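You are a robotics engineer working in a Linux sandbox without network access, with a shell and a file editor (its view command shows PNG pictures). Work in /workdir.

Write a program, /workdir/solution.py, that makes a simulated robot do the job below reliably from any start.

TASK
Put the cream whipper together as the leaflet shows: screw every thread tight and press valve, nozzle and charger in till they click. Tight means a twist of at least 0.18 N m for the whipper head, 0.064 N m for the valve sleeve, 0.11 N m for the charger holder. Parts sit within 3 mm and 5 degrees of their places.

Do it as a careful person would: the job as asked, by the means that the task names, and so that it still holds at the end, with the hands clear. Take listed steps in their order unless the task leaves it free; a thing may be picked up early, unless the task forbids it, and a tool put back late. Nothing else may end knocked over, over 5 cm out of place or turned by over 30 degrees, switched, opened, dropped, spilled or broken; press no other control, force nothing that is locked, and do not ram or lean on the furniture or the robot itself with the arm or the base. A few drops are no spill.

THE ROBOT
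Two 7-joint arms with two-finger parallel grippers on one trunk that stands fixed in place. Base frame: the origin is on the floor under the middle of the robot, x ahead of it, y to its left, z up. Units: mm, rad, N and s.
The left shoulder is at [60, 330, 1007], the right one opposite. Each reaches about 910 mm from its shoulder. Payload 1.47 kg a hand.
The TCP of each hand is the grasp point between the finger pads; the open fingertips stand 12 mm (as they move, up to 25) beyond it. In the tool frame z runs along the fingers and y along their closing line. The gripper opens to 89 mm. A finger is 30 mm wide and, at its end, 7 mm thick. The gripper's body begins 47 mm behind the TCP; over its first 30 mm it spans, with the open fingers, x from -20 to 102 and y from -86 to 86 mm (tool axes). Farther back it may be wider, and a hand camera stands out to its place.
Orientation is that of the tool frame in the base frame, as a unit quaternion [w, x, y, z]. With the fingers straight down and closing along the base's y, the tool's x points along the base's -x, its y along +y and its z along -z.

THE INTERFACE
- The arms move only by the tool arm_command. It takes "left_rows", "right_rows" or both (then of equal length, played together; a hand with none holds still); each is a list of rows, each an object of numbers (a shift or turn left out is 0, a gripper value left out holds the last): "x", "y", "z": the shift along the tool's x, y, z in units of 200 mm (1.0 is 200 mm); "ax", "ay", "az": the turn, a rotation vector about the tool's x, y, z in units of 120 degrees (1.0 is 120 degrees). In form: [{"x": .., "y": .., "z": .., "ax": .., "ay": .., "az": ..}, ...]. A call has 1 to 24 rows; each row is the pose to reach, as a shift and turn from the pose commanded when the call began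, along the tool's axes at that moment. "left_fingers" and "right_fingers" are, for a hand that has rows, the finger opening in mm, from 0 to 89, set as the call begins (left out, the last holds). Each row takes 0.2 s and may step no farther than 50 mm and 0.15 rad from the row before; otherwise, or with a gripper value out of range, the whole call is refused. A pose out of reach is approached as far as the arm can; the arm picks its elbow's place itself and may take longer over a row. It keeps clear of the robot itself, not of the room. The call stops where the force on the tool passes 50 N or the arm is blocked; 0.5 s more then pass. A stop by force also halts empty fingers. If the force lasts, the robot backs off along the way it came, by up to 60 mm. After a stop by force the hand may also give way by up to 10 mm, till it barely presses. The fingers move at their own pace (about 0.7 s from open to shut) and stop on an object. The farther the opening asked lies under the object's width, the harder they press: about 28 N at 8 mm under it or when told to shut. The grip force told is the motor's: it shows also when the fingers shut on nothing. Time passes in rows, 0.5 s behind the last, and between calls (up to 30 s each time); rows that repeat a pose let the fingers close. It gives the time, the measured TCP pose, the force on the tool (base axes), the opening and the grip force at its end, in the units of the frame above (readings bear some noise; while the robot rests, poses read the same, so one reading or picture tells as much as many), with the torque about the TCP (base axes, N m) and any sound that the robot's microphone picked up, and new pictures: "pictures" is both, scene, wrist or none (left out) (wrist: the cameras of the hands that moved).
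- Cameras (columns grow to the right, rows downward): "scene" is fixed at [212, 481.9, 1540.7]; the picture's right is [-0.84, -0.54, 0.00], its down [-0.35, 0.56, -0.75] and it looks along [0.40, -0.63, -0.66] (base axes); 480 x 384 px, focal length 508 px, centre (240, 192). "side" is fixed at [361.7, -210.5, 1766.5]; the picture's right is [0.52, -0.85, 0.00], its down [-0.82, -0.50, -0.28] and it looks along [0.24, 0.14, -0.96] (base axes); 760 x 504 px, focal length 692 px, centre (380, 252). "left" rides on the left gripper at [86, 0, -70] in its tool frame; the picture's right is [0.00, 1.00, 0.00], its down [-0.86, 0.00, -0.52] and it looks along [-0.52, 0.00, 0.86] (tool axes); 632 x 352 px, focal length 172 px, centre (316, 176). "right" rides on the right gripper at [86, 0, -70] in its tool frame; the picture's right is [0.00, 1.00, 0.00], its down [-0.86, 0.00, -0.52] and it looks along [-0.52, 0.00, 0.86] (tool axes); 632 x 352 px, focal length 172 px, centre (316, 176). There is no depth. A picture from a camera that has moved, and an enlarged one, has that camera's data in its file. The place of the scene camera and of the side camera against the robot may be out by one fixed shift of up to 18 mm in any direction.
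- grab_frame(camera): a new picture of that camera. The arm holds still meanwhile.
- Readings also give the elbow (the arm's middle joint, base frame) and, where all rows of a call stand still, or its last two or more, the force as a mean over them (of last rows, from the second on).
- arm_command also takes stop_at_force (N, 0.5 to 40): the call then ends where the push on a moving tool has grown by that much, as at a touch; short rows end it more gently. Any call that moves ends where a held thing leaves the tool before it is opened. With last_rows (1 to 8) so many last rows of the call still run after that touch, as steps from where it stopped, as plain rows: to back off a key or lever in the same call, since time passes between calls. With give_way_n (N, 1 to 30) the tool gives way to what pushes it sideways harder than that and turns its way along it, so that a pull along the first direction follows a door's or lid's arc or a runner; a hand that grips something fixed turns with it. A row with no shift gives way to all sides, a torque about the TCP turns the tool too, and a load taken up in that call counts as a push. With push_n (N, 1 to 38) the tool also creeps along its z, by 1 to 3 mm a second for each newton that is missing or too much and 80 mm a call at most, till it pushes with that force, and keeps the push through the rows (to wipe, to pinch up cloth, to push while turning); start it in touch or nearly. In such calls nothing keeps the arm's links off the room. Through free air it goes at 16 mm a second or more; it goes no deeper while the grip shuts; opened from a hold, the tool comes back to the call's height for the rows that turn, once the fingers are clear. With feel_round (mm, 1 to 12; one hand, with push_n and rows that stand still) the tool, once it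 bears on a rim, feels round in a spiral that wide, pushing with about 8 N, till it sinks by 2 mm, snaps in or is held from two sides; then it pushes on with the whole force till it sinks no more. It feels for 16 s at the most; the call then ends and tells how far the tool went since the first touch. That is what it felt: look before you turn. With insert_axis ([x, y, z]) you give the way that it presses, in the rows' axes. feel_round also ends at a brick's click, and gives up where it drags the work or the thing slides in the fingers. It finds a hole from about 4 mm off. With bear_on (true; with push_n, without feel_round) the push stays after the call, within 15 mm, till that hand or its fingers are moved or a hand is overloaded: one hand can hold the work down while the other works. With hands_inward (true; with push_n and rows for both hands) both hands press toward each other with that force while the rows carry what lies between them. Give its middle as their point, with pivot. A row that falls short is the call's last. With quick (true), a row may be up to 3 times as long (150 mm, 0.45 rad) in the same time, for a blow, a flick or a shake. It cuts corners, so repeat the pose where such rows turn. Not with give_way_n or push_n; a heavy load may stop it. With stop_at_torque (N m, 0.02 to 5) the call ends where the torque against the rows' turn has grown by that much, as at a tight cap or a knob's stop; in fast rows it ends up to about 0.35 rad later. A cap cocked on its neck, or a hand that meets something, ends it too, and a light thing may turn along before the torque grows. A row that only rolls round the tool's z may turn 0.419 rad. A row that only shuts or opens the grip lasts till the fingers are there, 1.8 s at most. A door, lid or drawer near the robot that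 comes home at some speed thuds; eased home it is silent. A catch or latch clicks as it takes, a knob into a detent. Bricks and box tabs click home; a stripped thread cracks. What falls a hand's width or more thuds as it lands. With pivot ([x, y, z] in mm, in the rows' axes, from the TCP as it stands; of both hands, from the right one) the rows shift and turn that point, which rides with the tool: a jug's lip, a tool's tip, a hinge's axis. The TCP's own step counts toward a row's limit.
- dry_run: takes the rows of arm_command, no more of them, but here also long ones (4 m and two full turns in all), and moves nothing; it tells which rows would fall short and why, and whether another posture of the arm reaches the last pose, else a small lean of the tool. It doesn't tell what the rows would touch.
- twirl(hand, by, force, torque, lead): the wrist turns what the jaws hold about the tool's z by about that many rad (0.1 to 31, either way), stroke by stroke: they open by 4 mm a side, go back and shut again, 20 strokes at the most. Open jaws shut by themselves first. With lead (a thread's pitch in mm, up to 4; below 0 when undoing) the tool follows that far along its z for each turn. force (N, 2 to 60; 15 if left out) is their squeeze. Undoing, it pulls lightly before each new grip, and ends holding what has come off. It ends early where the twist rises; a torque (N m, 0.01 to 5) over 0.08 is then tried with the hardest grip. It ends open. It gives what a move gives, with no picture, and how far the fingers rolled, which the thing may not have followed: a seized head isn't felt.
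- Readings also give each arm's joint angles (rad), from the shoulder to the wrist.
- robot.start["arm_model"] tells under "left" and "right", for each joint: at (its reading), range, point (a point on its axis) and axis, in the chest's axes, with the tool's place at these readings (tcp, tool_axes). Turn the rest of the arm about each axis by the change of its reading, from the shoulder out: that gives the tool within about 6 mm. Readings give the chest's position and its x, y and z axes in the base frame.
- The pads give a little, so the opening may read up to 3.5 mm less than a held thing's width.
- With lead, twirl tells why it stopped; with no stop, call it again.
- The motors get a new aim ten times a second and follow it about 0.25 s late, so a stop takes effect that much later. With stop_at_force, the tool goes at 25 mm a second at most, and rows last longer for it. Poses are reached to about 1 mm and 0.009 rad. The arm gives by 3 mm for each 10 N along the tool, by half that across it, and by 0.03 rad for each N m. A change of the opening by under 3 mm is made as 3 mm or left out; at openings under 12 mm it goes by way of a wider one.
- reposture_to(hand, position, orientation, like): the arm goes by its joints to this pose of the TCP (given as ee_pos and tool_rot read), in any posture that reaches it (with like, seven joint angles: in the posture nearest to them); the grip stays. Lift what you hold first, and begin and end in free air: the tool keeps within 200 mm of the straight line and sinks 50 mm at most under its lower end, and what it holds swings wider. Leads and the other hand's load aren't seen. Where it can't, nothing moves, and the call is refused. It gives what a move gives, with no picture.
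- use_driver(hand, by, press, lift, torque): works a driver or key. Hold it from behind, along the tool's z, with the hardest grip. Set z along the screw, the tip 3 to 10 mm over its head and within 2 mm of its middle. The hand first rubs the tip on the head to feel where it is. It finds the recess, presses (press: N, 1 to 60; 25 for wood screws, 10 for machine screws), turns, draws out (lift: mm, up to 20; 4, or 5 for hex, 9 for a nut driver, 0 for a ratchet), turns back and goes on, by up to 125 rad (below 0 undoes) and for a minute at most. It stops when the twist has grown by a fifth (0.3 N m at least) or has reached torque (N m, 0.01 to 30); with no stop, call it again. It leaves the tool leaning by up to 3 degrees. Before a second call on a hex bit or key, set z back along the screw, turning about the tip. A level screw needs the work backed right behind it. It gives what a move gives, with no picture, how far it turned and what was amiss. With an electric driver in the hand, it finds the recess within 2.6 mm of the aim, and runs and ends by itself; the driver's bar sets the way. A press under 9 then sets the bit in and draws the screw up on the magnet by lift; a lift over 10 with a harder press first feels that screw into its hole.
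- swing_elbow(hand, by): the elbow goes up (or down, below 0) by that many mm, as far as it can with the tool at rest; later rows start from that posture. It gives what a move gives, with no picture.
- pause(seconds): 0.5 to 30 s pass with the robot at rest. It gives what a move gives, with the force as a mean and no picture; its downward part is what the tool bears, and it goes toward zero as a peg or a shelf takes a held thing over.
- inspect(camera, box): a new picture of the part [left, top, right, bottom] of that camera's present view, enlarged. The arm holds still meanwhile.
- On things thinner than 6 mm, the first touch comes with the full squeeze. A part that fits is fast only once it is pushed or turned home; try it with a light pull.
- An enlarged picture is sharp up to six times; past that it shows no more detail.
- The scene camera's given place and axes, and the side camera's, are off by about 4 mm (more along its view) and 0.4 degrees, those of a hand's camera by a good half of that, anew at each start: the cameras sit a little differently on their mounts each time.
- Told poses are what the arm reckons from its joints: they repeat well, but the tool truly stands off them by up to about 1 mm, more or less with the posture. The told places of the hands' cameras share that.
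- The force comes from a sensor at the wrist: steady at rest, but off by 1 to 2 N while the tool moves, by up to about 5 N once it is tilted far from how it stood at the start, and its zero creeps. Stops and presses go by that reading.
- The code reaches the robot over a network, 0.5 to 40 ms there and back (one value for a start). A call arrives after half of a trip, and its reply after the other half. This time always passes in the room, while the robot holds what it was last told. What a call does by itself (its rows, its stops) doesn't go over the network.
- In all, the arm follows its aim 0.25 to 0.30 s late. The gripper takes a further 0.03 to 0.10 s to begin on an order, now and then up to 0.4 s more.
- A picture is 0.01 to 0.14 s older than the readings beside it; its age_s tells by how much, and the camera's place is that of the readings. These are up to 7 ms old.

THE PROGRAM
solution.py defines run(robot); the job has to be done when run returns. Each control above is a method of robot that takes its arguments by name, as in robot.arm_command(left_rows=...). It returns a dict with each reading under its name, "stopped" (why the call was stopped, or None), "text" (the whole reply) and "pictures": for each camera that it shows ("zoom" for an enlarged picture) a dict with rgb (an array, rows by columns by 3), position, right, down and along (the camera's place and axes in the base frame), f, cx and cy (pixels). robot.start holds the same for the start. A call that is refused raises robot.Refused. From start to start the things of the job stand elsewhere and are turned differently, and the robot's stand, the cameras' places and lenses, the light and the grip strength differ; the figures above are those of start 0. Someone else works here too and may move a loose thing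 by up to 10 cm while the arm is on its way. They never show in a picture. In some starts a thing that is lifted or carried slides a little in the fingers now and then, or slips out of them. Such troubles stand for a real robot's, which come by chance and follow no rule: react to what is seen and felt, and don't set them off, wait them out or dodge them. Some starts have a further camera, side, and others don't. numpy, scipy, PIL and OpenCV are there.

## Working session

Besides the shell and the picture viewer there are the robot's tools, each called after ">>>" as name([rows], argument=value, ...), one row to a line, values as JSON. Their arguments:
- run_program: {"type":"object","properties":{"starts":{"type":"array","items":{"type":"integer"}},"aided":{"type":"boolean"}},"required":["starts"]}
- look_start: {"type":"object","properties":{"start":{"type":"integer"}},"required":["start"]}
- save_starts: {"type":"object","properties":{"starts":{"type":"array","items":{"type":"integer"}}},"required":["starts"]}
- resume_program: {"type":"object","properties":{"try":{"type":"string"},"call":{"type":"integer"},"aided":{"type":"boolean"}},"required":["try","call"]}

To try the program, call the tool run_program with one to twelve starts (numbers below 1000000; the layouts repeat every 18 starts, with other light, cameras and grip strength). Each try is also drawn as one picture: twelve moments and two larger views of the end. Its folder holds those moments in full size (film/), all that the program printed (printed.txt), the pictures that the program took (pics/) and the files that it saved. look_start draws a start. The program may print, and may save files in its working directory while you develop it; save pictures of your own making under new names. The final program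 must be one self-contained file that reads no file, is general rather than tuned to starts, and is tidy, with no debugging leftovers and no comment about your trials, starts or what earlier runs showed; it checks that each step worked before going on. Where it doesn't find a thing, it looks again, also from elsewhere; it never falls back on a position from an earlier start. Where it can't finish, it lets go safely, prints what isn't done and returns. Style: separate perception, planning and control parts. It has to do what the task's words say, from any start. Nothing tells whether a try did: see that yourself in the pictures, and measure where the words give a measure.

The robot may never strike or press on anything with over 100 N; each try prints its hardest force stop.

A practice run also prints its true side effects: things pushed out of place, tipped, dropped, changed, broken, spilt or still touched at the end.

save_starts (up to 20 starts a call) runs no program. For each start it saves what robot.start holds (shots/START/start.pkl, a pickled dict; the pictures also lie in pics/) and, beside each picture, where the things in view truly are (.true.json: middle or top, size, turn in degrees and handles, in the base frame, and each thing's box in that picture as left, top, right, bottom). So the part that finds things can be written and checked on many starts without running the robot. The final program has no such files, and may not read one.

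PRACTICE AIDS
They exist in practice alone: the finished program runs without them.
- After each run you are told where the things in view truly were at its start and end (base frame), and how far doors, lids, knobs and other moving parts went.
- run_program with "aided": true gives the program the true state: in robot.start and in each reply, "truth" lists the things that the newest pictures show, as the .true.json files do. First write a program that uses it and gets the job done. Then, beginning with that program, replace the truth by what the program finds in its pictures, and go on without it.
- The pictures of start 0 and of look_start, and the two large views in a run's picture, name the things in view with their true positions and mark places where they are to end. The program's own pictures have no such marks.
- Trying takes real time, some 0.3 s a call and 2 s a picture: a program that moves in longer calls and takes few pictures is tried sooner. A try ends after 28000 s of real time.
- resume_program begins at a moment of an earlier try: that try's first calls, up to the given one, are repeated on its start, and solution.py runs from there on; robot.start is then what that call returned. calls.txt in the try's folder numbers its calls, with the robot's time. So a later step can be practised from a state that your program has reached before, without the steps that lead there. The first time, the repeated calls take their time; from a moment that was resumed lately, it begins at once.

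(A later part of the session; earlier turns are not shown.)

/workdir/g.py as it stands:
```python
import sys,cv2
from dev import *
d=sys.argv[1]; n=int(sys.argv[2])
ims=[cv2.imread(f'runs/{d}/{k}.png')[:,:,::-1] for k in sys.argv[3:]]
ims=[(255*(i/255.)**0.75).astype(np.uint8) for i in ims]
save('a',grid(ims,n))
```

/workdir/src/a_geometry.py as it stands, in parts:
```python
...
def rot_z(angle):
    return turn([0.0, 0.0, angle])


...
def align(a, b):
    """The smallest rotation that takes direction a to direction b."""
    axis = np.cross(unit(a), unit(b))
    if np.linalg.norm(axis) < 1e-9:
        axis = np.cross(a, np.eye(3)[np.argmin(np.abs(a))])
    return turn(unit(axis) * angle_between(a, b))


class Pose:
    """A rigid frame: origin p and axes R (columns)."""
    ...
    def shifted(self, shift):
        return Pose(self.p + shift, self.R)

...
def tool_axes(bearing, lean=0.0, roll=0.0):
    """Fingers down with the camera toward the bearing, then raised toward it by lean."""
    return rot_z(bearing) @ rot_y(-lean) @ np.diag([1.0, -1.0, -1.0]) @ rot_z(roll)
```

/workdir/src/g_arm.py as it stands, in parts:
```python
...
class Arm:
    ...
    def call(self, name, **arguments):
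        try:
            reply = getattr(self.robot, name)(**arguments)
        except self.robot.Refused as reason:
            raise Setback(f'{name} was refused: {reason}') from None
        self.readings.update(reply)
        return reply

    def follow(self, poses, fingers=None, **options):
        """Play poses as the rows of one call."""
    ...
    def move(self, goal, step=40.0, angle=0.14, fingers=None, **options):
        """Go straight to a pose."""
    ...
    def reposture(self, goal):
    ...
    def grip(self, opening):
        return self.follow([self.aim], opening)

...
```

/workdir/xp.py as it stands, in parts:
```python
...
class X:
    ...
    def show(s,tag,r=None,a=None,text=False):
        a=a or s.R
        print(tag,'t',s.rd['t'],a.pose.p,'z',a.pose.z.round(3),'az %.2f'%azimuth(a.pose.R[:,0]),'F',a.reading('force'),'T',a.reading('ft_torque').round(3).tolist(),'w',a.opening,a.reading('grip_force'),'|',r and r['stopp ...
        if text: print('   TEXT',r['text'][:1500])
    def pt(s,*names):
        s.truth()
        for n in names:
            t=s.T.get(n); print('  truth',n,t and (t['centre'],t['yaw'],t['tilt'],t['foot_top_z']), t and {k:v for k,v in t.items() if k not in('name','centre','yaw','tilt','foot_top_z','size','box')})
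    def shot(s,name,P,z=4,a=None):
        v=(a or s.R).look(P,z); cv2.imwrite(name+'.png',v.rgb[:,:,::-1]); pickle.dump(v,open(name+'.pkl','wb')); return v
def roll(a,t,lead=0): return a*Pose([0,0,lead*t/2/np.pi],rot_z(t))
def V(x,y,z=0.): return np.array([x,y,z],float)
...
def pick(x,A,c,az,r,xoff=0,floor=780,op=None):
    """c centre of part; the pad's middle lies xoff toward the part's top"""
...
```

>>> run_program(starts=[3], aided=true)

```text
start 3: the program ran to its end; ended at 70 s after 53 calls; force stops 1, the hardest at 50 N; side effects: whip bottle is still touched; whip head is still touched; picture: runs/016_start3/film.png
truly, at the start (base frame, mm): whipper bottle middle [711.0, -235.0, 847.0], turned -111.0 degrees; red seal middle [662.0, -58.0, 795.0], turned 132.0 degrees; whipper head middle [664.0, -138.0, 800.0], turned 89.0 degrees; blue valve middle [511.0, 136.0, 787.0], turned 127.0 degrees; valve sleeve middle [618.0, 160.0, 791.0], turned -20.0 degrees; star nozzle middle [531.0, 66.0, 788.0], turned -8.0 degrees; cream charger middle [671.0, 179.0, 789.0], turned -131.0 degrees; charger holder middle [556.0, -113.0, 794.0], turned -127.0 degrees; whipper parts board middle [645.0, 27.0, 794.0], turned -89.0 degrees
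truly, at the end (base frame, mm): whipper bottle middle [590.0, -319.0, 848.0], turned -111.0 degrees; red seal middle [590.0, -320.0, 913.0], turned 44.0 degrees; whipper head middle [582.0, -319.0, 929.0], turned 89.0 degrees; blue valve middle [511.0, 136.0, 787.0], turned 127.0 degrees; valve sleeve middle [593.0, 11.0, 801.0], turned 0.0 degrees; star nozzle middle [531.0, 66.0, 788.0], turned -8.0 degrees; cream charger middle [683.0, 89.0, 799.0], turned 19.0 degrees; charger holder middle [556.0, -113.0, 794.0], turned -127.0 degrees; leaflet middle [905.0, -215.0, 913.0], turned -90.0 degrees; whipper parts board middle [645.0, 27.0, 794.0], turned -89.0 degrees; teaspoon middle [892.0, -526.0, 834.0], turned -75.0 degrees; small black cup middle [898.0, -555.0, 808.0], turned -90.0 degrees; kitchen scale tare button middle [804.0, 65.0, 799.0], slid to -0.0 (shut 0.0, open 2.0)
truly, parts that move: kitchen scale tare button slides from 0 (shut) to 2 (open) mm: -0 at the start, -0 to -0 on the way, -0 at the end
z 1.57 F [ 0.4  0.1 -0.2] T [0.0, 0.06, -0.01] w 6.7 0.1 | None | {'stops so far': '1, the hardest at 50 N'}
  truth sleeve ([593.0, 11.0, 801.0], 0.0, 90, [788.0, 814.0]) {}
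  truth charger ([683.0, 89.0, 799.0], 19.0, 90, [788.0, 810.0]) {}
  truth bottle ([590.0, -319.0, 847.0], -111.0, 0, [780.0, 915.0]) {}
L pre t 37.5 [ 533.9 -271.8  969.1] z [ 0.72 -0.6  -0.34] az 2.45 F [ 1.  -0.2  0.1] T [0.03, 0.12, -0.05] w 88.8 0.1 | None | {'stops so far': '1, the hardest at 50 N'}
L in t 38.6 [ 540.8 -277.7  895. ] z [ 0.72 -0.6  -0.34] az 2.45 F [-0.1  0.  -0.2] T [0.01, 0.05, 0.01] w 88.8 0.1 | None | {'stops so far': '1, the hardest at 50 N'}
L in t 41.6 [ 584.1 -314.2  875.2] z [ 0.72 -0.6  -0.35] az 2.44 F [ 0.4 -0.2 -0.1] T [0.02, 0.07, 0.0] w 88.8 0.0 | None | {'stops so far': '1, the hardest at 50 N'}
L grip t 42.8 [ 583.8 -314.5  875.4] z [ 0.72 -0.6  -0.34] az 2.45 F [-1.  -1.3  0.8] T [0.01, 0.12, 0.0] w 61.6 27.3 | None | {'stops so far': '1, the hardest at 50 N'}
  truth bottle ([590.0, -319.0, 848.0], -111.0, 0, [780.0, 915.0]) {}
above t 44.2 [661.9 -57.1 929.4] z [-0.01 -0.   -1.  ] az 1.57 F [0.5 0.4 0. ] T [-0.05, 0.07, 0.0] w 69.7 0.1 | None | {'stops so far': '1, the hardest at 50 N'}
near t 53.3 [ 590.1 -318.6  950.2] z [ 0.  0. -1.] az -0.00 F [ 0.3  0.2 -0.2] T [-0.02, 0.03, 0.0] w 26.9 2.7 | None | {'stops so far': '1, the hardest at 50 N'}
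down t 55.2 [ 589.5 -318.7  940.3] z [ 0.  0. -1.] az -0.00 F [0.  0.1 0.8] T [-0.04, 0.04, 0.0] w 26.9 3.0 | stopped in row 7 (right hand): the force on the tool changed by as much as was asked; the commanded pose now lies on the row's line, as far along as t | {'stops so far': '1, the hardest at 50 N'}
  truth seal ([590.0, -320.0, 913.0], 44.0, 0, [908.0, 918.0]) {}
  truth bottle ([590.0, -319.0, 848.0], -111.0, 0, [780.0, 915.0]) {}
near t 66.9 [ 590.4 -319.3  955.9] z [-0. -0. -1.] az 0.01 F [ 0.3 -0.1 -1.1] T [0.03, 0.05, 0.0] w 56.8 28.3 | None | {'stops so far': '1, the hardest at 50 N'}
down t 69.7 [ 590.2 -318.8  938.5] z [ 0. -0. -1.] az 0.01 F [-0.1  0.2  0. ] T [-0.01, 0.02, 0.01] w 56.8 28.0 | stopped in row 11 (right hand): the force on the tool changed by as much as was asked; the commanded pose now lies on the row's line, as far along as  | {'stops so far': '1, the hardest at 50 N'}
  truth head ([582.0, -319.0, 929.0], 89.0, 0, [909.0, 949.0]) {}
  truth bottle ([590.0, -319.0, 848.0], -111.0, 0, [780.0, 915.0]) {}
  truth seal ([590.0, -320.0, 913.0], 44.0, 0, [908.0, 918.0]) {}
```

```bash
cd /workdir; cut -c1-250 runs/016_start3/printed.txt | head -16; tail -1 runs/016_start3/calls.txt
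```

```text
above t 12.4 [617.8 159.5 896.4] z [-0.  0. -1.] az -1.92 F [ 0.2 -0.2  0.3] T [0.02, 0.02, 0.0] w 88.8 0.0 | None | {}
grip t 14.5 [618.3 160.7 806.3] z [-0. -0. -1.] az -1.92 F [ 0.4 -0.1  0.6] T [0.01, 0.02, 0.01] w 21.3 23.3 | None | {}
lift t 15.4 [617.9 159.7 852. ] z [-0. -0. -1.] az -1.92 F [ 0.2 -0.1  0.1] T [0.01, 0.04, 0.0] w 21.3 23.2 | None | {}
down t 17.9 [593.3  11.1 816.2] z [-0.01  0.   -1.  ] az -1.57 F [0.4 0.  0.9] T [-0.01, 0.01, 0.0] w 21.3 23.5 | stopped in row 1 (left hand): the force on the tool passed its limit at 50 N (the readings are from after the stop); the commanded pose 
above t 25.2 [670.7 179.4 896.4] z [ 0. -0. -1.] az 2.43 F [0.3 0.1 0. ] T [-0.03, 0.05, 0.0] w 33.6 0.1 | None | {'stops so far': '1, the hardest at 50 N'}
grip t 27.5 [670.7 179.1 806.8] z [-0.  0. -1.] az 2.43 F [0.3 0.1 0. ] T [-0.02, 0.06, 0.0] w 17.6 25.8 | None | {'stops so far': '1, the hardest at 50 N'}
lift t 28.4 [670.7 178.4 851.7] z [-0.  0. -1.] az 2.43 F [ 0.   0.4 -0.3] T [-0.07, 0.0, 0.0] w 17.6 25.9 | None | {'stops so far': '1, the hardest at 50 N'}
down t 31.2 [655.9  20.2 817.2] z [ 0.  0. -1.] az 1.57 F [ 0.4  0.1 -0.2] T [0.0, 0.06, -0.01] w 6.7 0.1 | None | {'stops so far': '1, the hardest at 50 N'}
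  truth sleeve ([593.0, 11.0, 801.0], 0.0, 90, [788.0, 814.0]) {}
  truth charger ([683.0, 89.0, 799.0], 19.0, 90, [788.0, 810.0]) {}
  truth bottle ([590.0, -319.0, 847.0], -111.0, 0, [780.0, 915.0]) {}
L pre t 37.5 [ 533.9 -271.8  969.1] z [ 0.72 -0.6  -0.34] az 2.45 F [ 1.  -0.2  0.1] T [0.03, 0.12, -0.05] w 88.8 0.1 | None | {'stops so far': '1, the hardest at 50 N'}
L in t 38.6 [ 540.8 -277.7  895. ] z [ 0.72 -0.6  -0.34] az 2.45 F [-0.1  0.  -0.2] T [0.01, 0.05, 0.01] w 88.8 0.1 | None | {'stops so far': '1, the hardest at 50 N'}
L in t 41.6 [ 584.1 -314.2  875.2] z [ 0.72 -0.6  -0.35] az 2.44 F [ 0.4 -0.2 -0.1] T [0.02, 0.07, 0.0] w 88.8 0.0 | None | {'stops so far': '1, the hardest at 50 N'}
L grip t 42.8 [ 583.8 -314.5  875.4] z [ 0.72 -0.6  -0.34] az 2.45 F [-1.  -1.3  0.8] T [0.01, 0.12, 0.0] w 61.6 27.3 | None | {'stops so far': '1, the hardest at 50 N'}
  truth bottle ([590.0, -319.0, 848.0], -111.0, 0, [780.0, 915.0]) {}
53 69.7 s grab_frame
```

View /workdir/runs/016_start3/film.png

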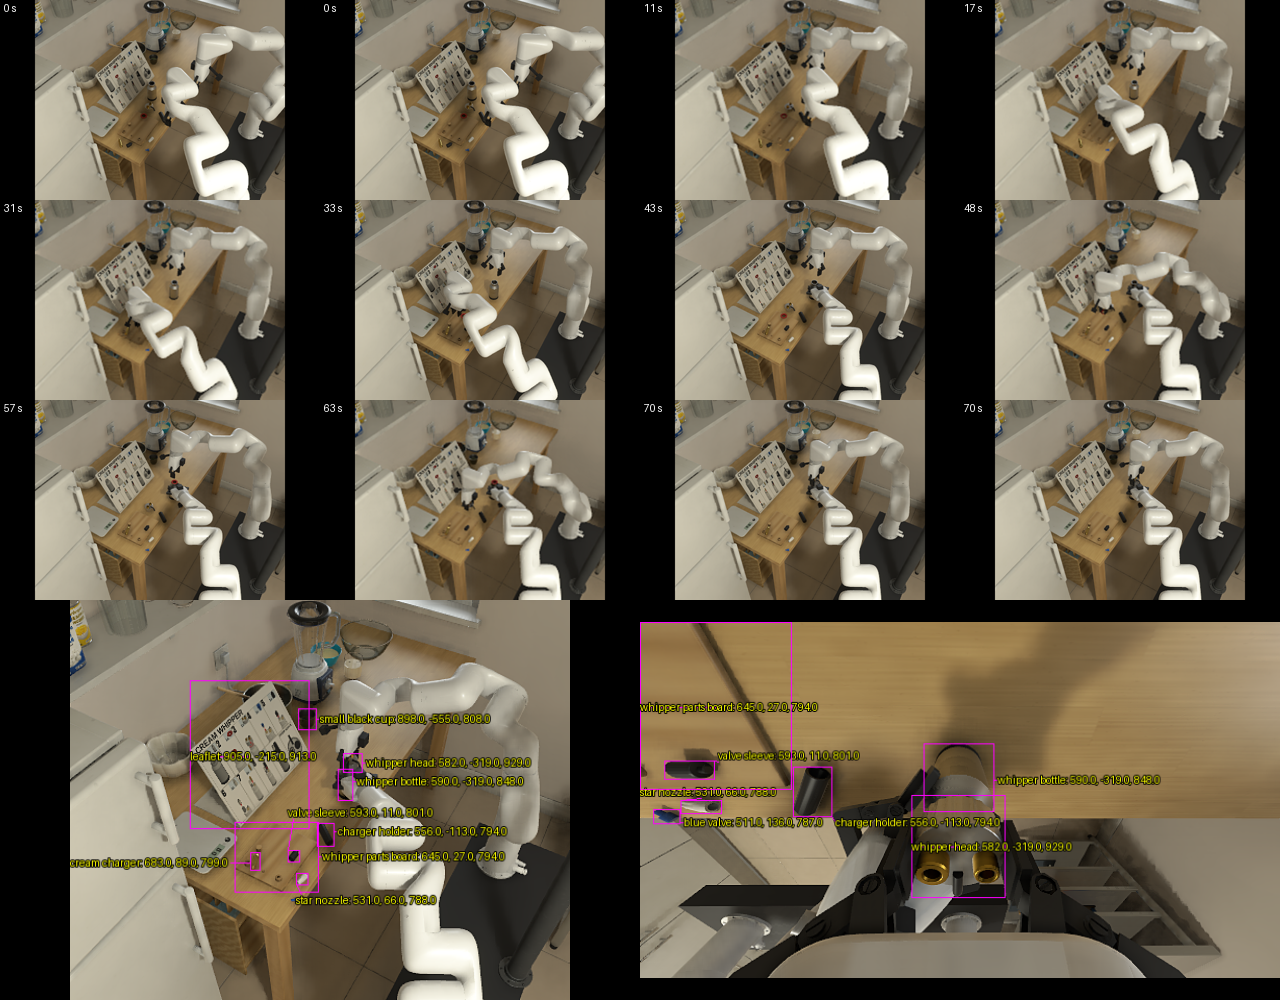

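```bash
cd /workdir; python - <<'E'
p='xp.py';s=open(p).read()
s=s.replace("'chest','stopped')","'chest','stop')")
open(p,'w').write(s)
E
cat > solution.py <<'E'
import sys; sys.path[:0]=['/workdir']
from xp import *
def run(robot):
    x=X(robot,3); R,L=x.R,x.L
    R.aim=Pose(V(590,-319,938.5),tool_axes(0))
    done=False
    for stroke in range(8):
        a=R.aim; total=np.pi/2 if stroke==0 else np.pi; n=int(total/0.2)
        r=R.follow([roll(a,total*j/n,3) for j in range(1,n+1)],stop_at_torque=0.12)
        x.show('turn',r); x.pt('head','bottle')
        if r['stopped']: break
        a=R.aim; R.grip(89); R.move(R.aim.shifted([0,0,12])); b=R.aim
        R.follow([roll(b,-np.pi*j/8) for j in range(1,9)]); R.move(roll(a,-np.pi)); x.show('grip',R.grip(45))
    x.show('rest',R.call('pause',seconds=0.5))
    for k in range(10):
        x.show('turn',R.follow([roll(R.aim,0.05)]*3)); x.pt('head','bottle')
E
```

```text
(no output)
```

>>> resume_program(try="016_start3", call=53, aided=true)

```text
start 3: the program ran to its end; ended at 142 s after 65 calls; force stops 1, the hardest at 50 N; side effects: whip bottle is still touched; whip head is still touched; picture: runs/017_start3/film.png
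truly, at the start (base frame, mm): whipper bottle middle [711.0, -235.0, 847.0], turned -111.0 degrees; red seal middle [662.0, -58.0, 795.0], turned 132.0 degrees; whipper head middle [664.0, -138.0, 800.0], turned 89.0 degrees; blue valve middle [511.0, 136.0, 787.0], turned 127.0 degrees; valve sleeve middle [618.0, 160.0, 791.0], turned -20.0 degrees; star nozzle middle [531.0, 66.0, 788.0], turned -8.0 degrees; cream charger middle [671.0, 179.0, 789.0], turned -131.0 degrees; charger holder middle [556.0, -113.0, 794.0], turned -127.0 degrees; whipper parts board middle [645.0, 27.0, 794.0], turned -89.0 degrees
truly, at the end (base frame, mm): whipper bottle middle [589.0, -320.0, 848.0], turned -121.0 degrees; red seal middle [589.0, -320.0, 913.0], turned 34.0 degrees; whipper head middle [581.0, -316.0, 920.0], turned 69.0 degrees; blue valve middle [511.0, 136.0, 787.0], turned 127.0 degrees; valve sleeve middle [593.0, 11.0, 801.0], turned 0.0 degrees; star nozzle middle [531.0, 66.0, 788.0], turned -8.0 degrees; cream charger middle [683.0, 89.0, 799.0], turned 19.0 degrees; charger holder middle [556.0, -113.0, 794.0], turned -127.0 degrees; leaflet middle [905.0, -215.0, 913.0], turned -90.0 degrees; whipper parts board middle [645.0, 27.0, 794.0], turned -89.0 degrees; teaspoon middle [892.0, -526.0, 834.0], turned -75.0 degrees; small black cup middle [898.0, -555.0, 808.0], turned -90.0 degrees; kitchen scale tare button middle [804.0, 65.0, 799.0], slid to -0.0 (shut 0.0, open 2.0)
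truly, parts that move: kitchen scale tare button slides from 0 (shut) to 2 (open) mm: -0 at the start, -0 to -0 on the way, -0 at the end
 {}
  truth head ([581.0, -319.0, 920.0], 88.0, 0, [900.0, 940.0]) {}
  truth bottle ([590.0, -319.0, 848.0], -112.0, 0, [780.0, 915.0]) {}
turn t 131.9 [ 590.5 -319.2  929.7] z [-0. -0. -1.] az -0.21 F [0.3 0.1 0. ] T [0.0, 0.02, 0.04] w 56.3 27.8 | None | {}
  truth head ([582.0, -319.0, 920.0], 87.0, 0, [900.0, 940.0]) {}
  truth bottle ([590.0, -319.0, 848.0], -112.0, 0, [780.0, 915.0]) {}
turn t 133.1 [ 590.4 -319.2  929.7] z [-0. -0. -1.] az -0.26 F [ 0.5 -0.1  0.2] T [0.01, -0.02, 0.16] w 56.0 27.9 | None | {}
  truth head ([581.0, -318.0, 920.0], 85.0, 0, [900.0, 940.0]) {}
  truth bottle ([590.0, -319.0, 848.0], -112.0, 0, [780.0, 915.0]) {}
turn t 134.3 [ 590.5 -319.3  929.7] z [-0.  0. -1.] az -0.31 F [ 0.6 -0.8 -0.4] T [0.04, 0.01, 0.27] w 56.0 28.3 | None | {}
  truth head ([582.0, -318.0, 920.0], 82.0, 0, [900.0, 940.0]) {}
  truth bottle ([590.0, -319.0, 848.0], -112.0, 0, [780.0, 915.0]) {}
turn t 135.5 [ 590.4 -319.5  929.7] z [-0. -0. -1.] az -0.35 F [ 0.1 -1.  -0.5] T [0.04, -0.02, 0.29] w 56.0 28.2 | None | {}
  truth head ([582.0, -318.0, 920.0], 80.0, 0, [900.0, 940.0]) {}
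  truth bottle ([590.0, -319.0, 848.0], -112.0, 0, [780.0, 915.0]) {}
turn t 136.7 [ 590.  -319.7  929.7] z [-0. -0. -1.] az -0.41 F [-2.3 -0.3  0.9] T [-0.09, 0.12, 0.26] w 56.0 27.6 | None | {}
  truth head ([581.0, -318.0, 920.0], 77.0, 0, [900.0, 940.0]) {}
  truth bottle ([590.0, -320.0, 848.0], -114.0, 0, [780.0, 915.0]) {}
turn t 137.9 [ 589.7 -318.8  929.7] z [-0.  0. -1.] az -0.46 F [-1.6  1.6  0.1] T [0.05, 0.09, 0.25] w 56.0 28.0 | None | {}
  truth head ([581.0, -316.0, 920.0], 75.0, 0, [900.0, 940.0]) {}
  truth bottle ([589.0, -319.0, 848.0], -116.0, 0, [780.0, 915.0]) {}
turn t 139.1 [ 589.9 -319.3  929.9] z [ 0. -0. -1.] az -0.51 F [ 1.3 -1.  -0.5] T [0.07, 0.04, 0.25] w 56.0 27.9 | None | {}
  truth head ([581.0, -317.0, 920.0], 72.0, 0, [900.0, 940.0]) {}
  truth bottle ([590.0, -319.0, 848.0], -119.0, 0, [780.0, 915.0]) {}
turn t 140.3 [ 589.8 -319.3  929.9] z [-0.   -0.01 -1.  ] az -0.55 F [-1.7 -1.9 -0.2] T [0.03, 0.12, 0.54] w 56.0 28.1 | None | {}
  truth head ([581.0, -316.0, 920.0], 70.0, 0, [900.0, 940.0]) {}
  truth bottle ([589.0, -320.0, 848.0], -121.0, 0, [780.0, 915.0]) {}
turn t 141.5 [ 590.2 -319.8  929.8] z [-0.   -0.01 -1.  ] az -0.60 F [-1.5 -2.3 -0.2] T [0.01, 0.04, 0.57] w 56.0 28.1 | None | {}
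  truth head ([581.0, -316.0, 920.0], 69.0, 0, [900.0, 940.0]) {}
  truth bottle ([589.0, -320.0, 848.0], -121.0, 0, [780.0, 915.0]) {}
```

```bash
cd /workdir; cut -c1-250 runs/017_start3/printed.txt | head -32; tail -1 runs/017_start3/calls.txt
```

```text
turn t 71.7 [ 590.6 -318.8  937.7] z [-0. -0. -1.] az -1.56 F [ 0.1  2.1 -0.5] T [0.06, 0.06, 0.04] w 56.8 28.0 | None | {}
  truth head ([591.0, -310.0, 928.0], -1.0, 0, [908.0, 948.0]) {}
  truth bottle ([590.0, -319.0, 848.0], -111.0, 0, [780.0, 915.0]) {}
grip t 77.7 [ 590.5 -319.1  938.1] z [ 0. -0. -1.] az 1.57 F [0.  0.5 0.2] T [-0.05, -0.02, 0.0] w 56.8 28.2 | None | {}
turn t 81.3 [ 590.4 -318.7  936.5] z [-0. -0. -1.] az -1.57 F [-0.6  0.8  3.1] T [0.03, 0.26, 0.01] w 56.8 27.7 | None | {}
  truth head ([590.0, -328.0, 927.0], 179.0, 0, [907.0, 947.0]) {}
  truth bottle ([590.0, -319.0, 848.0], -111.0, 0, [780.0, 915.0]) {}
grip t 87.4 [ 590.5 -319.6  935.8] z [ 0. -0. -1.] az 1.58 F [0.  0.1 0.2] T [-0.04, 0.11, 0.01] w 56.8 28.2 | None | {}
turn t 91.0 [ 590.8 -318.5  934.4] z [-0.  0. -1.] az -1.57 F [-0.9  2.9  0. ] T [0.04, 0.05, 0.04] w 56.8 28.0 | None | {}
  truth head ([591.0, -310.0, 925.0], -1.0, 0, [905.0, 945.0]) {}
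  truth bottle ([590.0, -319.0, 848.0], -111.0, 0, [780.0, 915.0]) {}
grip t 97.1 [ 590.2 -319.7  934.9] z [ 0. -0. -1.] az 1.58 F [ 0.8 -0.1  0.4] T [0.03, 0.02, 0.01] w 56.8 27.7 | None | {}
turn t 100.6 [ 590.5 -318.2  933.4] z [-0. -0. -1.] az -1.57 F [-0.3  2.   0.6] T [0.05, 0.08, -0.03] w 56.8 27.9 | None | {}
  truth head ([590.0, -328.0, 924.0], 179.0, 0, [904.0, 944.0]) {}
  truth bottle ([590.0, -319.0, 848.0], -111.0, 0, [780.0, 915.0]) {}
grip t 106.7 [ 590.3 -319.3  933.4] z [ 0. -0. -1.] az 1.57 F [0.6 0.1 0.1] T [0.01, 0.01, 0.0] w 56.8 28.2 | None | {}
turn t 110.2 [ 590.4 -318.5  931.9] z [-0.  0. -1.] az -1.57 F [-0.1  2.5 -0.2] T [0.0, 0.2, 0.02] w 56.8 28.0 | None | {}
  truth head ([591.0, -310.0, 922.0], -1.0, 0, [902.0, 942.0]) {}
  truth bottle ([590.0, -319.0, 848.0], -111.0, 0, [780.0, 915.0]) {}
grip t 116.4 [ 590.4 -319.4  931.4] z [ 0. -0. -1.] az 1.58 F [ 0.5  0.1 -0.4] T [0.0, 0.07, -0.01] w 56.8 28.0 | None | {}
turn t 120.0 [ 590.6 -318.5  929.9] z [-0.  0. -1.] az -1.57 F [0.5 2.9 0.2] T [0.07, 0.04, 0.02] w 56.8 28.0 | None | {}
  truth head ([590.0, -328.0, 921.0], 179.0, 0, [901.0, 941.0]) {}
  truth bottle ([590.0, -319.0, 848.0], -111.0, 0, [780.0, 915.0]) {}
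grip t 126.0 [ 590.3 -319.4  930.3] z [ 0.  0. -1.] az 1.57 F [-0.5  0.   0.4] T [0.02, 0.13, 0.02] w 56.8 28.1 | None | {}
turn t 128.4 [ 590.5 -319.3  929.6] z [-0. -0. -1.] az -0.12 F [0.2 1.  0.4] T [0.01, 0.01, -0.03] w 56.3 27.6 | stopped in row 10 (right hand): the torque grew by the amount asked; the commanded pose is now the measured one | {}
  truth head ([581.0, -319.0, 920.0], 90.0, 0, [900.0, 940.0]) {}
  truth bottle ([590.0, -319.0, 848.0], -111.0, 0, [780.0, 915.0]) {}
rest t 129.5 [ 590.5 -319.3  929.6] z [-0. -0. -1.] az -0.12 F [0.9 0.2 0.1] T [0.09, 0.04, 0.0] w 56.3 27.8 | None | {}
turn t 130.7 [ 590.5 -319.2  929.6] z [-0. -0. -1.] az -0.17 F [0.5 0.3 0.1] T [-0.05, 0.07, -0.06] w 56.3 28.0 | None | {}
  truth head ([581.0, -319.0, 920.0], 88.0, 0, [900.0, 940.0]) {}
  truth bottle ([590.0, -319.0, 848.0], -112.0, 0, [780.0, 915.0]) {}
turn t 131.9 [ 590.5 -319.2  929.7] z [-0. -0. -1.] az -0.21 F [0.3 0.1 0. ] T [0.0, 0.02, 0.04] w 56.3 27.8 | None | {}
118 141.5 s grab_frame
```

```bash
cd /workdir
grep -n "135.5\|134.3" runs/017_start3/calls.txt; cat >> xp.py <<'E'
def hold(x,b):
    L=x.L; Rl=tool_axes(np.radians(-40),np.radians(68),np.pi); g=Pose(V(*b[:2],871)-13*Rl[:,2],Rl)
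    L.grip(80); L.move(g,step=3); x.show('L',L.grip(45),L)
def side_pose(held,target,bearing=80):
    """tool pose that puts the held part's middle at target, axis up"""
    Rt=tool_axes(np.radians(bearing),np.pi/2); Rt=align(Rt@held.z,UP)@Rt
    return Pose(target-Rt@held.p,Rt)
E
cat > solution.py <<'E'
import sys; sys.path[:0]=['/workdir']
from xp import *
def run(robot):
    x=X(robot,3); R,L=x.R,x.L
    R.grip(89); R.move(R.aim.shifted([0,0,90])); x.pt('head','bottle')
    hold(x,V(590,-319)); x.pt('head','bottle')
    b=V(*x.T['bottle']['centre'][:2]); yaw=np.radians(x.T['head']['yaw']); boss=b+rot_z(yaw)@V(-16,0,940)
    held=pick(x,R,V(511,136),214,6.8,xoff=14.5); print(held.p,held.z)
    R.move(R.aim.shifted([0,0,170]))
    g=side_pose(held,boss+V(0,0,11+6))
    x.show('side',R.reposture(g.shifted(V(0,-60,50)))); x.pt('valve')
    x.show('over',R.move(g)); x.pt('valve','head'); print('boss',boss)
    x.shot('v0',boss,4)
E
```

```text
105:105 134.3 s arm_command
106:106 134.3 s grab_frame
107:107 135.5 s arm_command
108:108 135.5 s grab_frame
```

>>> resume_program(try="017_start3", call=108, aided=true)

```text
start 3: the program ran to its end; ended at 156 s after 17 calls; force stops 0; side effects: whip bottle is still touched; whip valve is still touched; picture: runs/018_start3/film.png
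truly, at the start (base frame, mm): whipper bottle middle [711.0, -235.0, 847.0], turned -111.0 degrees; red seal middle [662.0, -58.0, 795.0], turned 132.0 degrees; whipper head middle [664.0, -138.0, 800.0], turned 89.0 degrees; blue valve middle [511.0, 136.0, 787.0], turned 127.0 degrees; valve sleeve middle [618.0, 160.0, 791.0], turned -20.0 degrees; star nozzle middle [531.0, 66.0, 788.0], turned -8.0 degrees; cream charger middle [671.0, 179.0, 789.0], turned -131.0 degrees; charger holder middle [556.0, -113.0, 794.0], turned -127.0 degrees; whipper parts board middle [645.0, 27.0, 794.0], turned -89.0 degrees
truly, at the end (base frame, mm): whipper bottle middle [591.0, -319.0, 848.0], turned -111.0 degrees; whipper head middle [582.0, -317.0, 920.0], turned 81.0 degrees; blue valve middle [588.0, -337.0, 957.0], turned -88.0 degrees; valve sleeve middle [593.0, 11.0, 801.0], turned 0.0 degrees; star nozzle middle [531.0, 66.0, 788.0], turned -8.0 degrees; cream charger middle [683.0, 89.0, 799.0], turned 19.0 degrees; charger holder middle [556.0, -113.0, 794.0], turned -127.0 degrees; leaflet middle [905.0, -215.0, 913.0], turned -90.0 degrees; whipper parts board middle [645.0, 27.0, 794.0], turned -89.0 degrees; teaspoon middle [892.0, -526.0, 834.0], turned -75.0 degrees; small black cup middle [898.0, -555.0, 808.0], turned -90.0 degrees; kitchen scale tare button middle [804.0, 65.0, 799.0], slid to -0.0 (shut 0.0, open 2.0)
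truly, parts that move: kitchen scale tare button slides from 0 (shut) to 2 (open) mm: -0 at the start, -0 to -0 on the way, -0 at the end
  truth head ([582.0, -318.0, 920.0], 81.0, 0, [900.0, 940.0]) {}
  truth bottle ([590.0, -319.0, 847.0], -112.0, 0, [780.0, 915.0]) {}
L t 140.8 [ 580.6 -311.7  876.5] z [ 0.72 -0.59 -0.37] az 2.47 F [-1.5 -1.3  1.1] T [-0.05, 0.13, -0.04] w 61.6 27.6 | None | {}
  truth head ([582.0, -318.0, 920.0], 81.0, 0, [900.0, 940.0]) {}
  truth bottle ([590.0, -319.0, 848.0], -111.0, 0, [780.0, 915.0]) {}
above t 145.2 [498.7 127.8 895.9] z [ 0. -0. -1.] az -2.55 F [ 0.3  0.2 -0.4] T [-0.02, 0.06, 0.0] w 88.5 0.0 | None | {}
grip t 148.4 [498.2 127.9 806.2] z [-0. -0. -1.] az -2.55 F [ 0.4  0.6 -0.2] T [-0.09, 0.06, -0.01] w 13.7 27.6 | None | {}
lift t 149.4 [498.6 128.  850.9] z [-0. -0. -1.] az -2.55 F [ 0.4  0.1 -0.5] T [-0.02, 0.08, 0.0] w 13.2 27.1 | None | {}
[-15.18   0.    19.37] [ 1. -0.  0.]
side t 154.5 [ 584.4 -413.9 1022.2] z [0.17 0.98 0.01] az -1.46 F [ 0.6  0.4 -0.3] T [0.03, -0.02, 0.05] w 13.2 26.6 | None | {}
  truth valve ([588.0, -396.0, 1007.0], -88.0, 3, [996.0, 1018.0]) {}
over t 156.3 [ 584.3 -355.4  972.5] z [0.17 0.98 0.  ] az -1.34 F [ 0.2  0.4 -0.4] T [0.03, -0.02, 0.0] w 13.2 26.8 | None | {}
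  truth valve ([588.0, -337.0, 957.0], -88.0, 3, [946.0, 968.0]) {}
  truth head ([582.0, -317.0, 920.0], 81.0, 0, [900.0, 940.0]) {}
boss [ 587.5 -334.8  940. ]
```

```bash
cd /workdir; tail -1 runs/018_start3/calls.txt; python g.py 018_start3 1 v0
```

```text
125 156.4 s inspect
```

View /workdir/view/a.png

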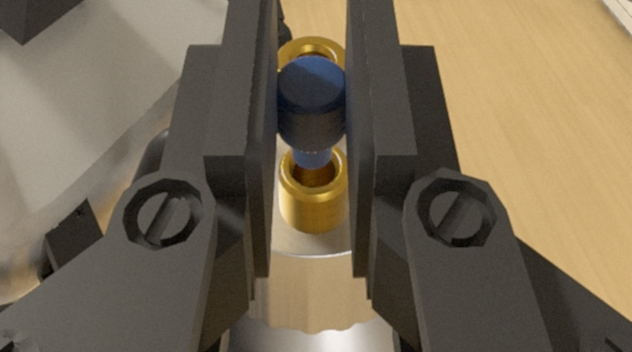

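```bash
cd /workdir; cat > solution.py <<'E'
import sys; sys.path[:0]=['/workdir']
from xp import *
def run(robot):
    x=X(robot,3); R,L=x.R,x.L; boss=V(587.5,-334.8,940)
    x.show('down',R.move(R.aim.shifted([0,0,-12]),step=1.0,stop_at_force=3)); x.pt('valve','head','bottle'); x.shot('v1',boss,5)
    r=R.follow([R.aim],push_n=12,feel_round=3,insert_axis=[-1,0,0]); x.show('feel',r); print(r['text'][-600:]); x.pt('valve','head','bottle'); x.shot('v2',boss,5)
    x.show('rest',R.call('pause',seconds=0.5))
    x.show('open',R.grip(30)); x.pt('valve'); x.shot('v3',boss,5)
E
```

```text
(no output)
```

>>> resume_program(try="018_start3", call=125, aided=true)

```text
start 3: the program ran to its end; ended at 164 s after 10 calls; force stops 0; side effects: whip bottle is still touched; picture: runs/019_start3/film.png
truly, at the start (base frame, mm): whipper bottle middle [711.0, -235.0, 847.0], turned -111.0 degrees; red seal middle [662.0, -58.0, 795.0], turned 132.0 degrees; whipper head middle [664.0, -138.0, 800.0], turned 89.0 degrees; blue valve middle [511.0, 136.0, 787.0], turned 127.0 degrees; valve sleeve middle [618.0, 160.0, 791.0], turned -20.0 degrees; star nozzle middle [531.0, 66.0, 788.0], turned -8.0 degrees; cream charger middle [671.0, 179.0, 789.0], turned -131.0 degrees; charger holder middle [556.0, -113.0, 794.0], turned -127.0 degrees; whipper parts board middle [645.0, 27.0, 794.0], turned -89.0 degrees
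truly, at the end (base frame, mm): whipper bottle middle [591.0, -319.0, 847.0], turned -111.0 degrees; whipper head middle [582.0, -318.0, 920.0], turned 81.0 degrees; blue valve middle [588.0, -335.0, 941.0], turned -88.0 degrees; valve sleeve middle [593.0, 11.0, 801.0], turned 0.0 degrees; star nozzle middle [531.0, 66.0, 788.0], turned -8.0 degrees; cream charger middle [683.0, 89.0, 799.0], turned 19.0 degrees; charger holder middle [556.0, -113.0, 794.0], turned -127.0 degrees; leaflet middle [905.0, -215.0, 913.0], turned -90.0 degrees; whipper parts board middle [645.0, 27.0, 794.0], turned -89.0 degrees; teaspoon middle [892.0, -526.0, 834.0], turned -75.0 degrees; small black cup middle [898.0, -555.0, 808.0], turned -90.0 degrees; kitchen scale tare button middle [804.0, 65.0, 799.0], slid to -0.0 (shut 0.0, open 2.0)
truly, parts that move: kitchen scale tare button slides from 0 (shut) to 2 (open) mm: -0 at the start, -0 to -0 on the way, -0 at the end
down t 157.9 [ 584.8 -353.3  964.9] z [0.17 0.98 0.  ] az -0.87 F [1.2 0.2 0.1] T [0.04, -0.04, 0.0] w 13.2 26.8 | stopped in row 11 (right hand): the force on the tool changed by as much as was asked; the commanded pose now lies on the row's line, as far along as  | {}
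  truth valve ([588.0, -335.0, 949.0], -88.0, 2, [938.0, 961.0]) {}
  truth head ([582.0, -318.0, 920.0], 81.0, 0, [900.0, 940.0]) {}
  truth bottle ([591.0, -319.0, 848.0], -111.0, 0, [780.0, 915.0]) {}
feel t 161.5 [ 584.8 -353.5  955.1] z [0.17 0.98 0.03] az -1.91 F [0.6 0.4 0.2] T [0.1, -0.04, -0.05] w 13.2 26.4 | stopped in row 1 (right hand): it sank and bears again, or is held from two sides; the commanded pose is now the measured one | {'the right tool went since the first touch': [0.4, 0.0, -6.7], 'heard': 'snap'}
44, 6.47]
right_ft_torque: [0.1, -0.04, -0.05]
right_grip_width: 13.2
right_grip_force: 26.4
right_joint angles: [-0.588, 0.651, 0.063, 1.758, 1.285, 1.81, -2.433]
right_elbow: [244.2, -449.2, 1207.9]
right joints allow a turn about the tool's z of: [5.411, -0.524]
the right tool went since the first touch: [0.4, 0.0, -6.7]
chest position: [0.1, -0.0, 1007.2]
chest axes: [[1.0, 0.0, 0.0], [0.0, 1.0, 0.0], [0.0, 0.0, 1.0]]
heard: snap
stops so far: 1, the hardest at 50 N
stopped in row 1 (right hand): it sank and bears again, or is held from two sides; the commanded pose is now the measured one
  truth valve ([588.0, -335.0, 941.0], -88.0, 2, [930.0, 952.0]) {}
  truth head ([582.0, -318.0, 920.0], 81.0, 0, [900.0, 940.0]) {}
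  truth bottle ([591.0, -319.0, 847.0], -111.0, 0, [780.0, 915.0]) {}
rest t 162.7 [ 584.8 -353.5  955.1] z [0.17 0.98 0.03] az -1.91 F [ 0.6  0.1 -0.2] T [0.1, -0.03, -0.03] w 13.2 27.1 | None | {}
open t 163.6 [ 584.8 -353.4  955.1] z [0.17 0.98 0.03] az -1.87 F [ 0.2  0.3 -1.1] T [0.14, -0.03, -0.01] w 30.5 0.0 | None | {}
  truth valve ([588.0, -335.0, 941.0], -88.0, 1, [930.0, 952.0]) {}
```

```bash
cd /workdir; tail -1 runs/019_start3/calls.txt; python g.py 019_start3 3 v1 v2 v3
```

```text
135 163.7 s inspect
```

View /workdir/view/a.png

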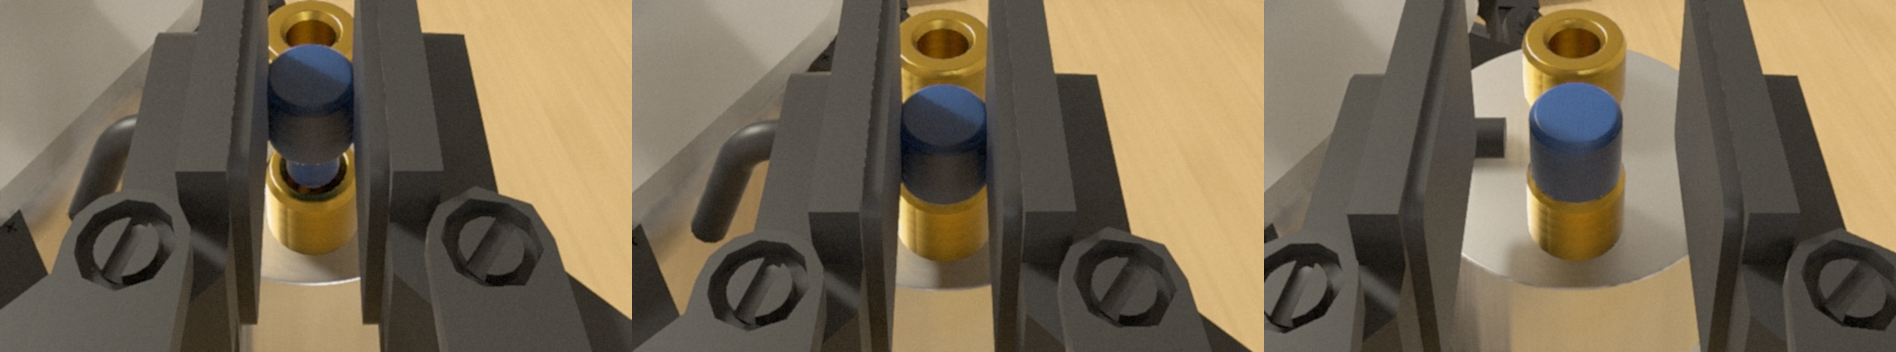

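```bash
cd /workdir
cat >> xp.py <<'E'
def fetch(x,c,az,r,xoff,floor,target):
    R=x.R; held=pick(x,R,c,az,r,xoff=xoff,floor=floor); R.move(R.aim.shifted([0,0,190]))
    g=side_pose(held,target); x.show('side',R.reposture(g.shifted(V(0,-60,50)))); x.show('over',R.move(g))
def leave(x):
    R=x.R; R.move(R.aim.shifted(-60*R.aim.z+V(0,0,20))); R.move(R.aim.shifted(V(0,0,60)))
E
cat > solution.py <<'E'
import sys; sys.path[:0]=['/workdir']
from xp import *
def run(robot):
    x=X(robot,3); R,L=x.R,x.L; boss=V(588,-335,940)
    leave(x); R.reposture(Pose(V(650,-250,1080),tool_axes(0)))
    fetch(x,V(593,11),-90,11,5,790,boss+V(0,0,12+18+5)); x.pt('sleeve','valve'); x.shot('v0',boss+V(0,0,15),5)
    x.show('down',R.move(R.aim.shifted([0,0,-30]),step=2,stop_at_force=3)); x.pt('sleeve','head','bottle'); x.shot('v1',boss+V(0,0,15),5)
    r=R.follow([R.aim],push_n=6,feel_round=3,insert_axis=[-1,0,0]); x.show('feel',r);  x.pt('sleeve','head','bottle'); x.shot('v2',boss+V(0,0,15),5)
    x.show('open',R.grip(36)); x.pt('sleeve'); x.shot('v3',boss+V(0,0,15),5)
    leave(x); x.pt('sleeve')
    x.show('top',R.reposture(Pose(boss+V(0,0,110),tool_axes(0))))
E
```

```text
(no output)
```

>>> resume_program(try="019_start3", call=135, aided=true)

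```text
start 3: the program crashed; ended at 177 s after 9 calls; force stops 0; side effects: whip bottle is still touched; whip sleeve is still touched; picture: runs/020_start3/film.png
truly, at the start (base frame, mm): whipper bottle middle [711.0, -235.0, 847.0], turned -111.0 degrees; red seal middle [662.0, -58.0, 795.0], turned 132.0 degrees; whipper head middle [664.0, -138.0, 800.0], turned 89.0 degrees; blue valve middle [511.0, 136.0, 787.0], turned 127.0 degrees; valve sleeve middle [618.0, 160.0, 791.0], turned -20.0 degrees; star nozzle middle [531.0, 66.0, 788.0], turned -8.0 degrees; cream charger middle [671.0, 179.0, 789.0], turned -131.0 degrees; charger holder middle [556.0, -113.0, 794.0], turned -127.0 degrees; whipper parts board middle [645.0, 27.0, 794.0], turned -89.0 degrees
truly, at the end (base frame, mm): whipper bottle middle [591.0, -319.0, 847.0], turned -112.0 degrees; whipper head middle [582.0, -318.0, 920.0], turned 81.0 degrees; blue valve middle [588.0, -335.0, 941.0], turned -88.0 degrees; valve sleeve middle [593.0, 11.0, 1037.0], turned 1.0 degrees; star nozzle middle [531.0, 66.0, 788.0], turned -8.0 degrees; cream charger middle [683.0, 89.0, 799.0], turned 19.0 degrees; charger holder middle [556.0, -113.0, 794.0], turned -127.0 degrees; whipper parts board middle [645.0, 27.0, 794.0], turned -89.0 degrees; leaflet middle [905.0, -215.0, 913.0], turned -90.0 degrees; kitchen scale tare button middle [804.0, 65.0, 799.0], slid to -0.0 (shut 0.0, open 2.0); teaspoon middle [892.0, -526.0, 834.0], turned -75.0 degrees; small black cup middle [898.0, -555.0, 808.0], turned -90.0 degrees; kitchen scale middle [890.0, 120.0, 789.0], turned -90.0 degrees
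truly, parts that move: kitchen scale tare button slides from 0 (shut) to 2 (open) mm: -0 at the start, -0 to -0 on the way, -0 at the end
above t 172.1 [592.6   6.1 906.7] z [-0. -0. -1.] az -1.57 F [ 0.3  0.  -0.6] T [0.0, 0.05, 0.0] w 30.5 0.1 | None | {}
grip t 174.6 [593.1   6.1 816.1] z [-0. -0. -1.] az -1.57 F [ 0.5  0.1 -0.2] T [-0.01, 0.1, 0.0] w 21.6 23.0 | None | {}
lift t 175.7 [592.8   5.9 861. ] z [-0. -0. -1.] az -1.57 F [ 0.2 -0.3 -0.3] T [0.05, 0.05, 0.0] w 21.6 22.7 | None | {}
Traceback (most recent call last):
  File "solution.py", line 6, in run
    fetch(x,V(593,11),-90,11,5,790,boss+V(0,0,12+18+5)); x.pt('sleeve','valve'); x.shot('v0',boss+V(0,0,15),5)
    ~~~~~^^^^^^^^^^^^^^^^^^^^^^^^^^^^^^^^^^^^^^^^^^^^^^
  File "/workdir/xp.py", line 47, in fetch
    g=side_pose(held,target); x.show('side',R.reposture(g.shifted(V(0,-60,50)))); x.show('over',R.move(g))
                                            ~~~~~~~~~~~^^^^^^^^^^^^^^^^^^^^^^^^
  File "/workdir/src/g_arm.py", line 70, in reposture
    reply = self.call('reposture_to', hand=self.side, position=goal.p.tolist(), like=joints.tolist(),
  File "/workdir/src/g_arm.py", line 33, in call
    raise Setback(f'{name} was refused: {reason}') from None
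g_arm.Setback: reposture_to was refused: it found no way there; nothing moved
```

```bash
cd /workdir; tail -1 runs/020_start3/calls.txt; python g.py 020_start3 2 v0 v1 v2 v3
```

```text
143 177.4 s arm_command[ WARN:0@0.011] global loadsave.cpp:275 findDecoder imread_('runs/020_start3/v0.png'): can't open/read file: check file path/integrity
Traceback (most recent call last):
  File "/workdir/g.py", line 4, in <module>
    ims=[cv2.imread(f'runs/{d}/{k}.png')[:,:,::-1] for k in sys.argv[3:]]
         ~~~~~~~~~~~~~~~~~~~~~~~~~~~~~~~^^^^^^^^^^
TypeError: 'NoneType' object is not subscriptable
```

View /workdir/view/a.png

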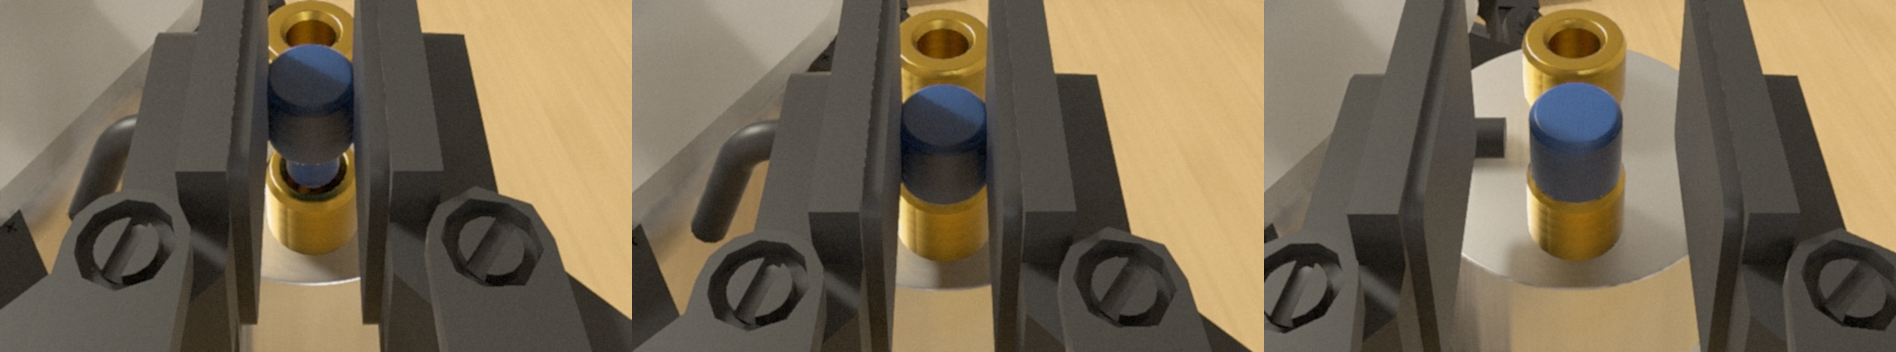

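```bash
cd /workdir; cat >> xp.py <<'E'
def sweep(A,p,b,lean=0.0,b0=None,l0=0.0):
    """interpolate position, bearing (deg, unwrapped) and lean"""
    p0=A.aim.p; n=int(np.ceil(max(np.linalg.norm(p-p0)/40,(abs(np.radians(b-b0))+abs(lean-l0))/0.13,1)))
    P=[Pose(p0+(p-p0)*k/n,tool_axes(np.radians(b0+(b-b0)*k/n),l0+(lean-l0)*k/n)) for k in range(1,n+1)]
    for i in range(0,n,24): r=A.follow(P[i:i+24])
    return r
def fetch(x,c,az,r,xoff,floor,target,b=80):
    R=x.R; held=pick(x,R,c,az,r,xoff=xoff,floor=floor)
    x.show('w1',sweep(R,V(700,-200,865),az/2,b0=az))
    x.show('w2',sweep(R,V(700,-400,865),0,b0=az/2))
    x.show('w3',sweep(R,V(620,-450,930),b,b0=0))
    g=side_pose(held,target,b); x.show('side',sweep(R,g.p+V(0,-60,20),b,np.pi/2,b0=b)); x.show('over',R.move(g))
E
```

```text
(no output)
```

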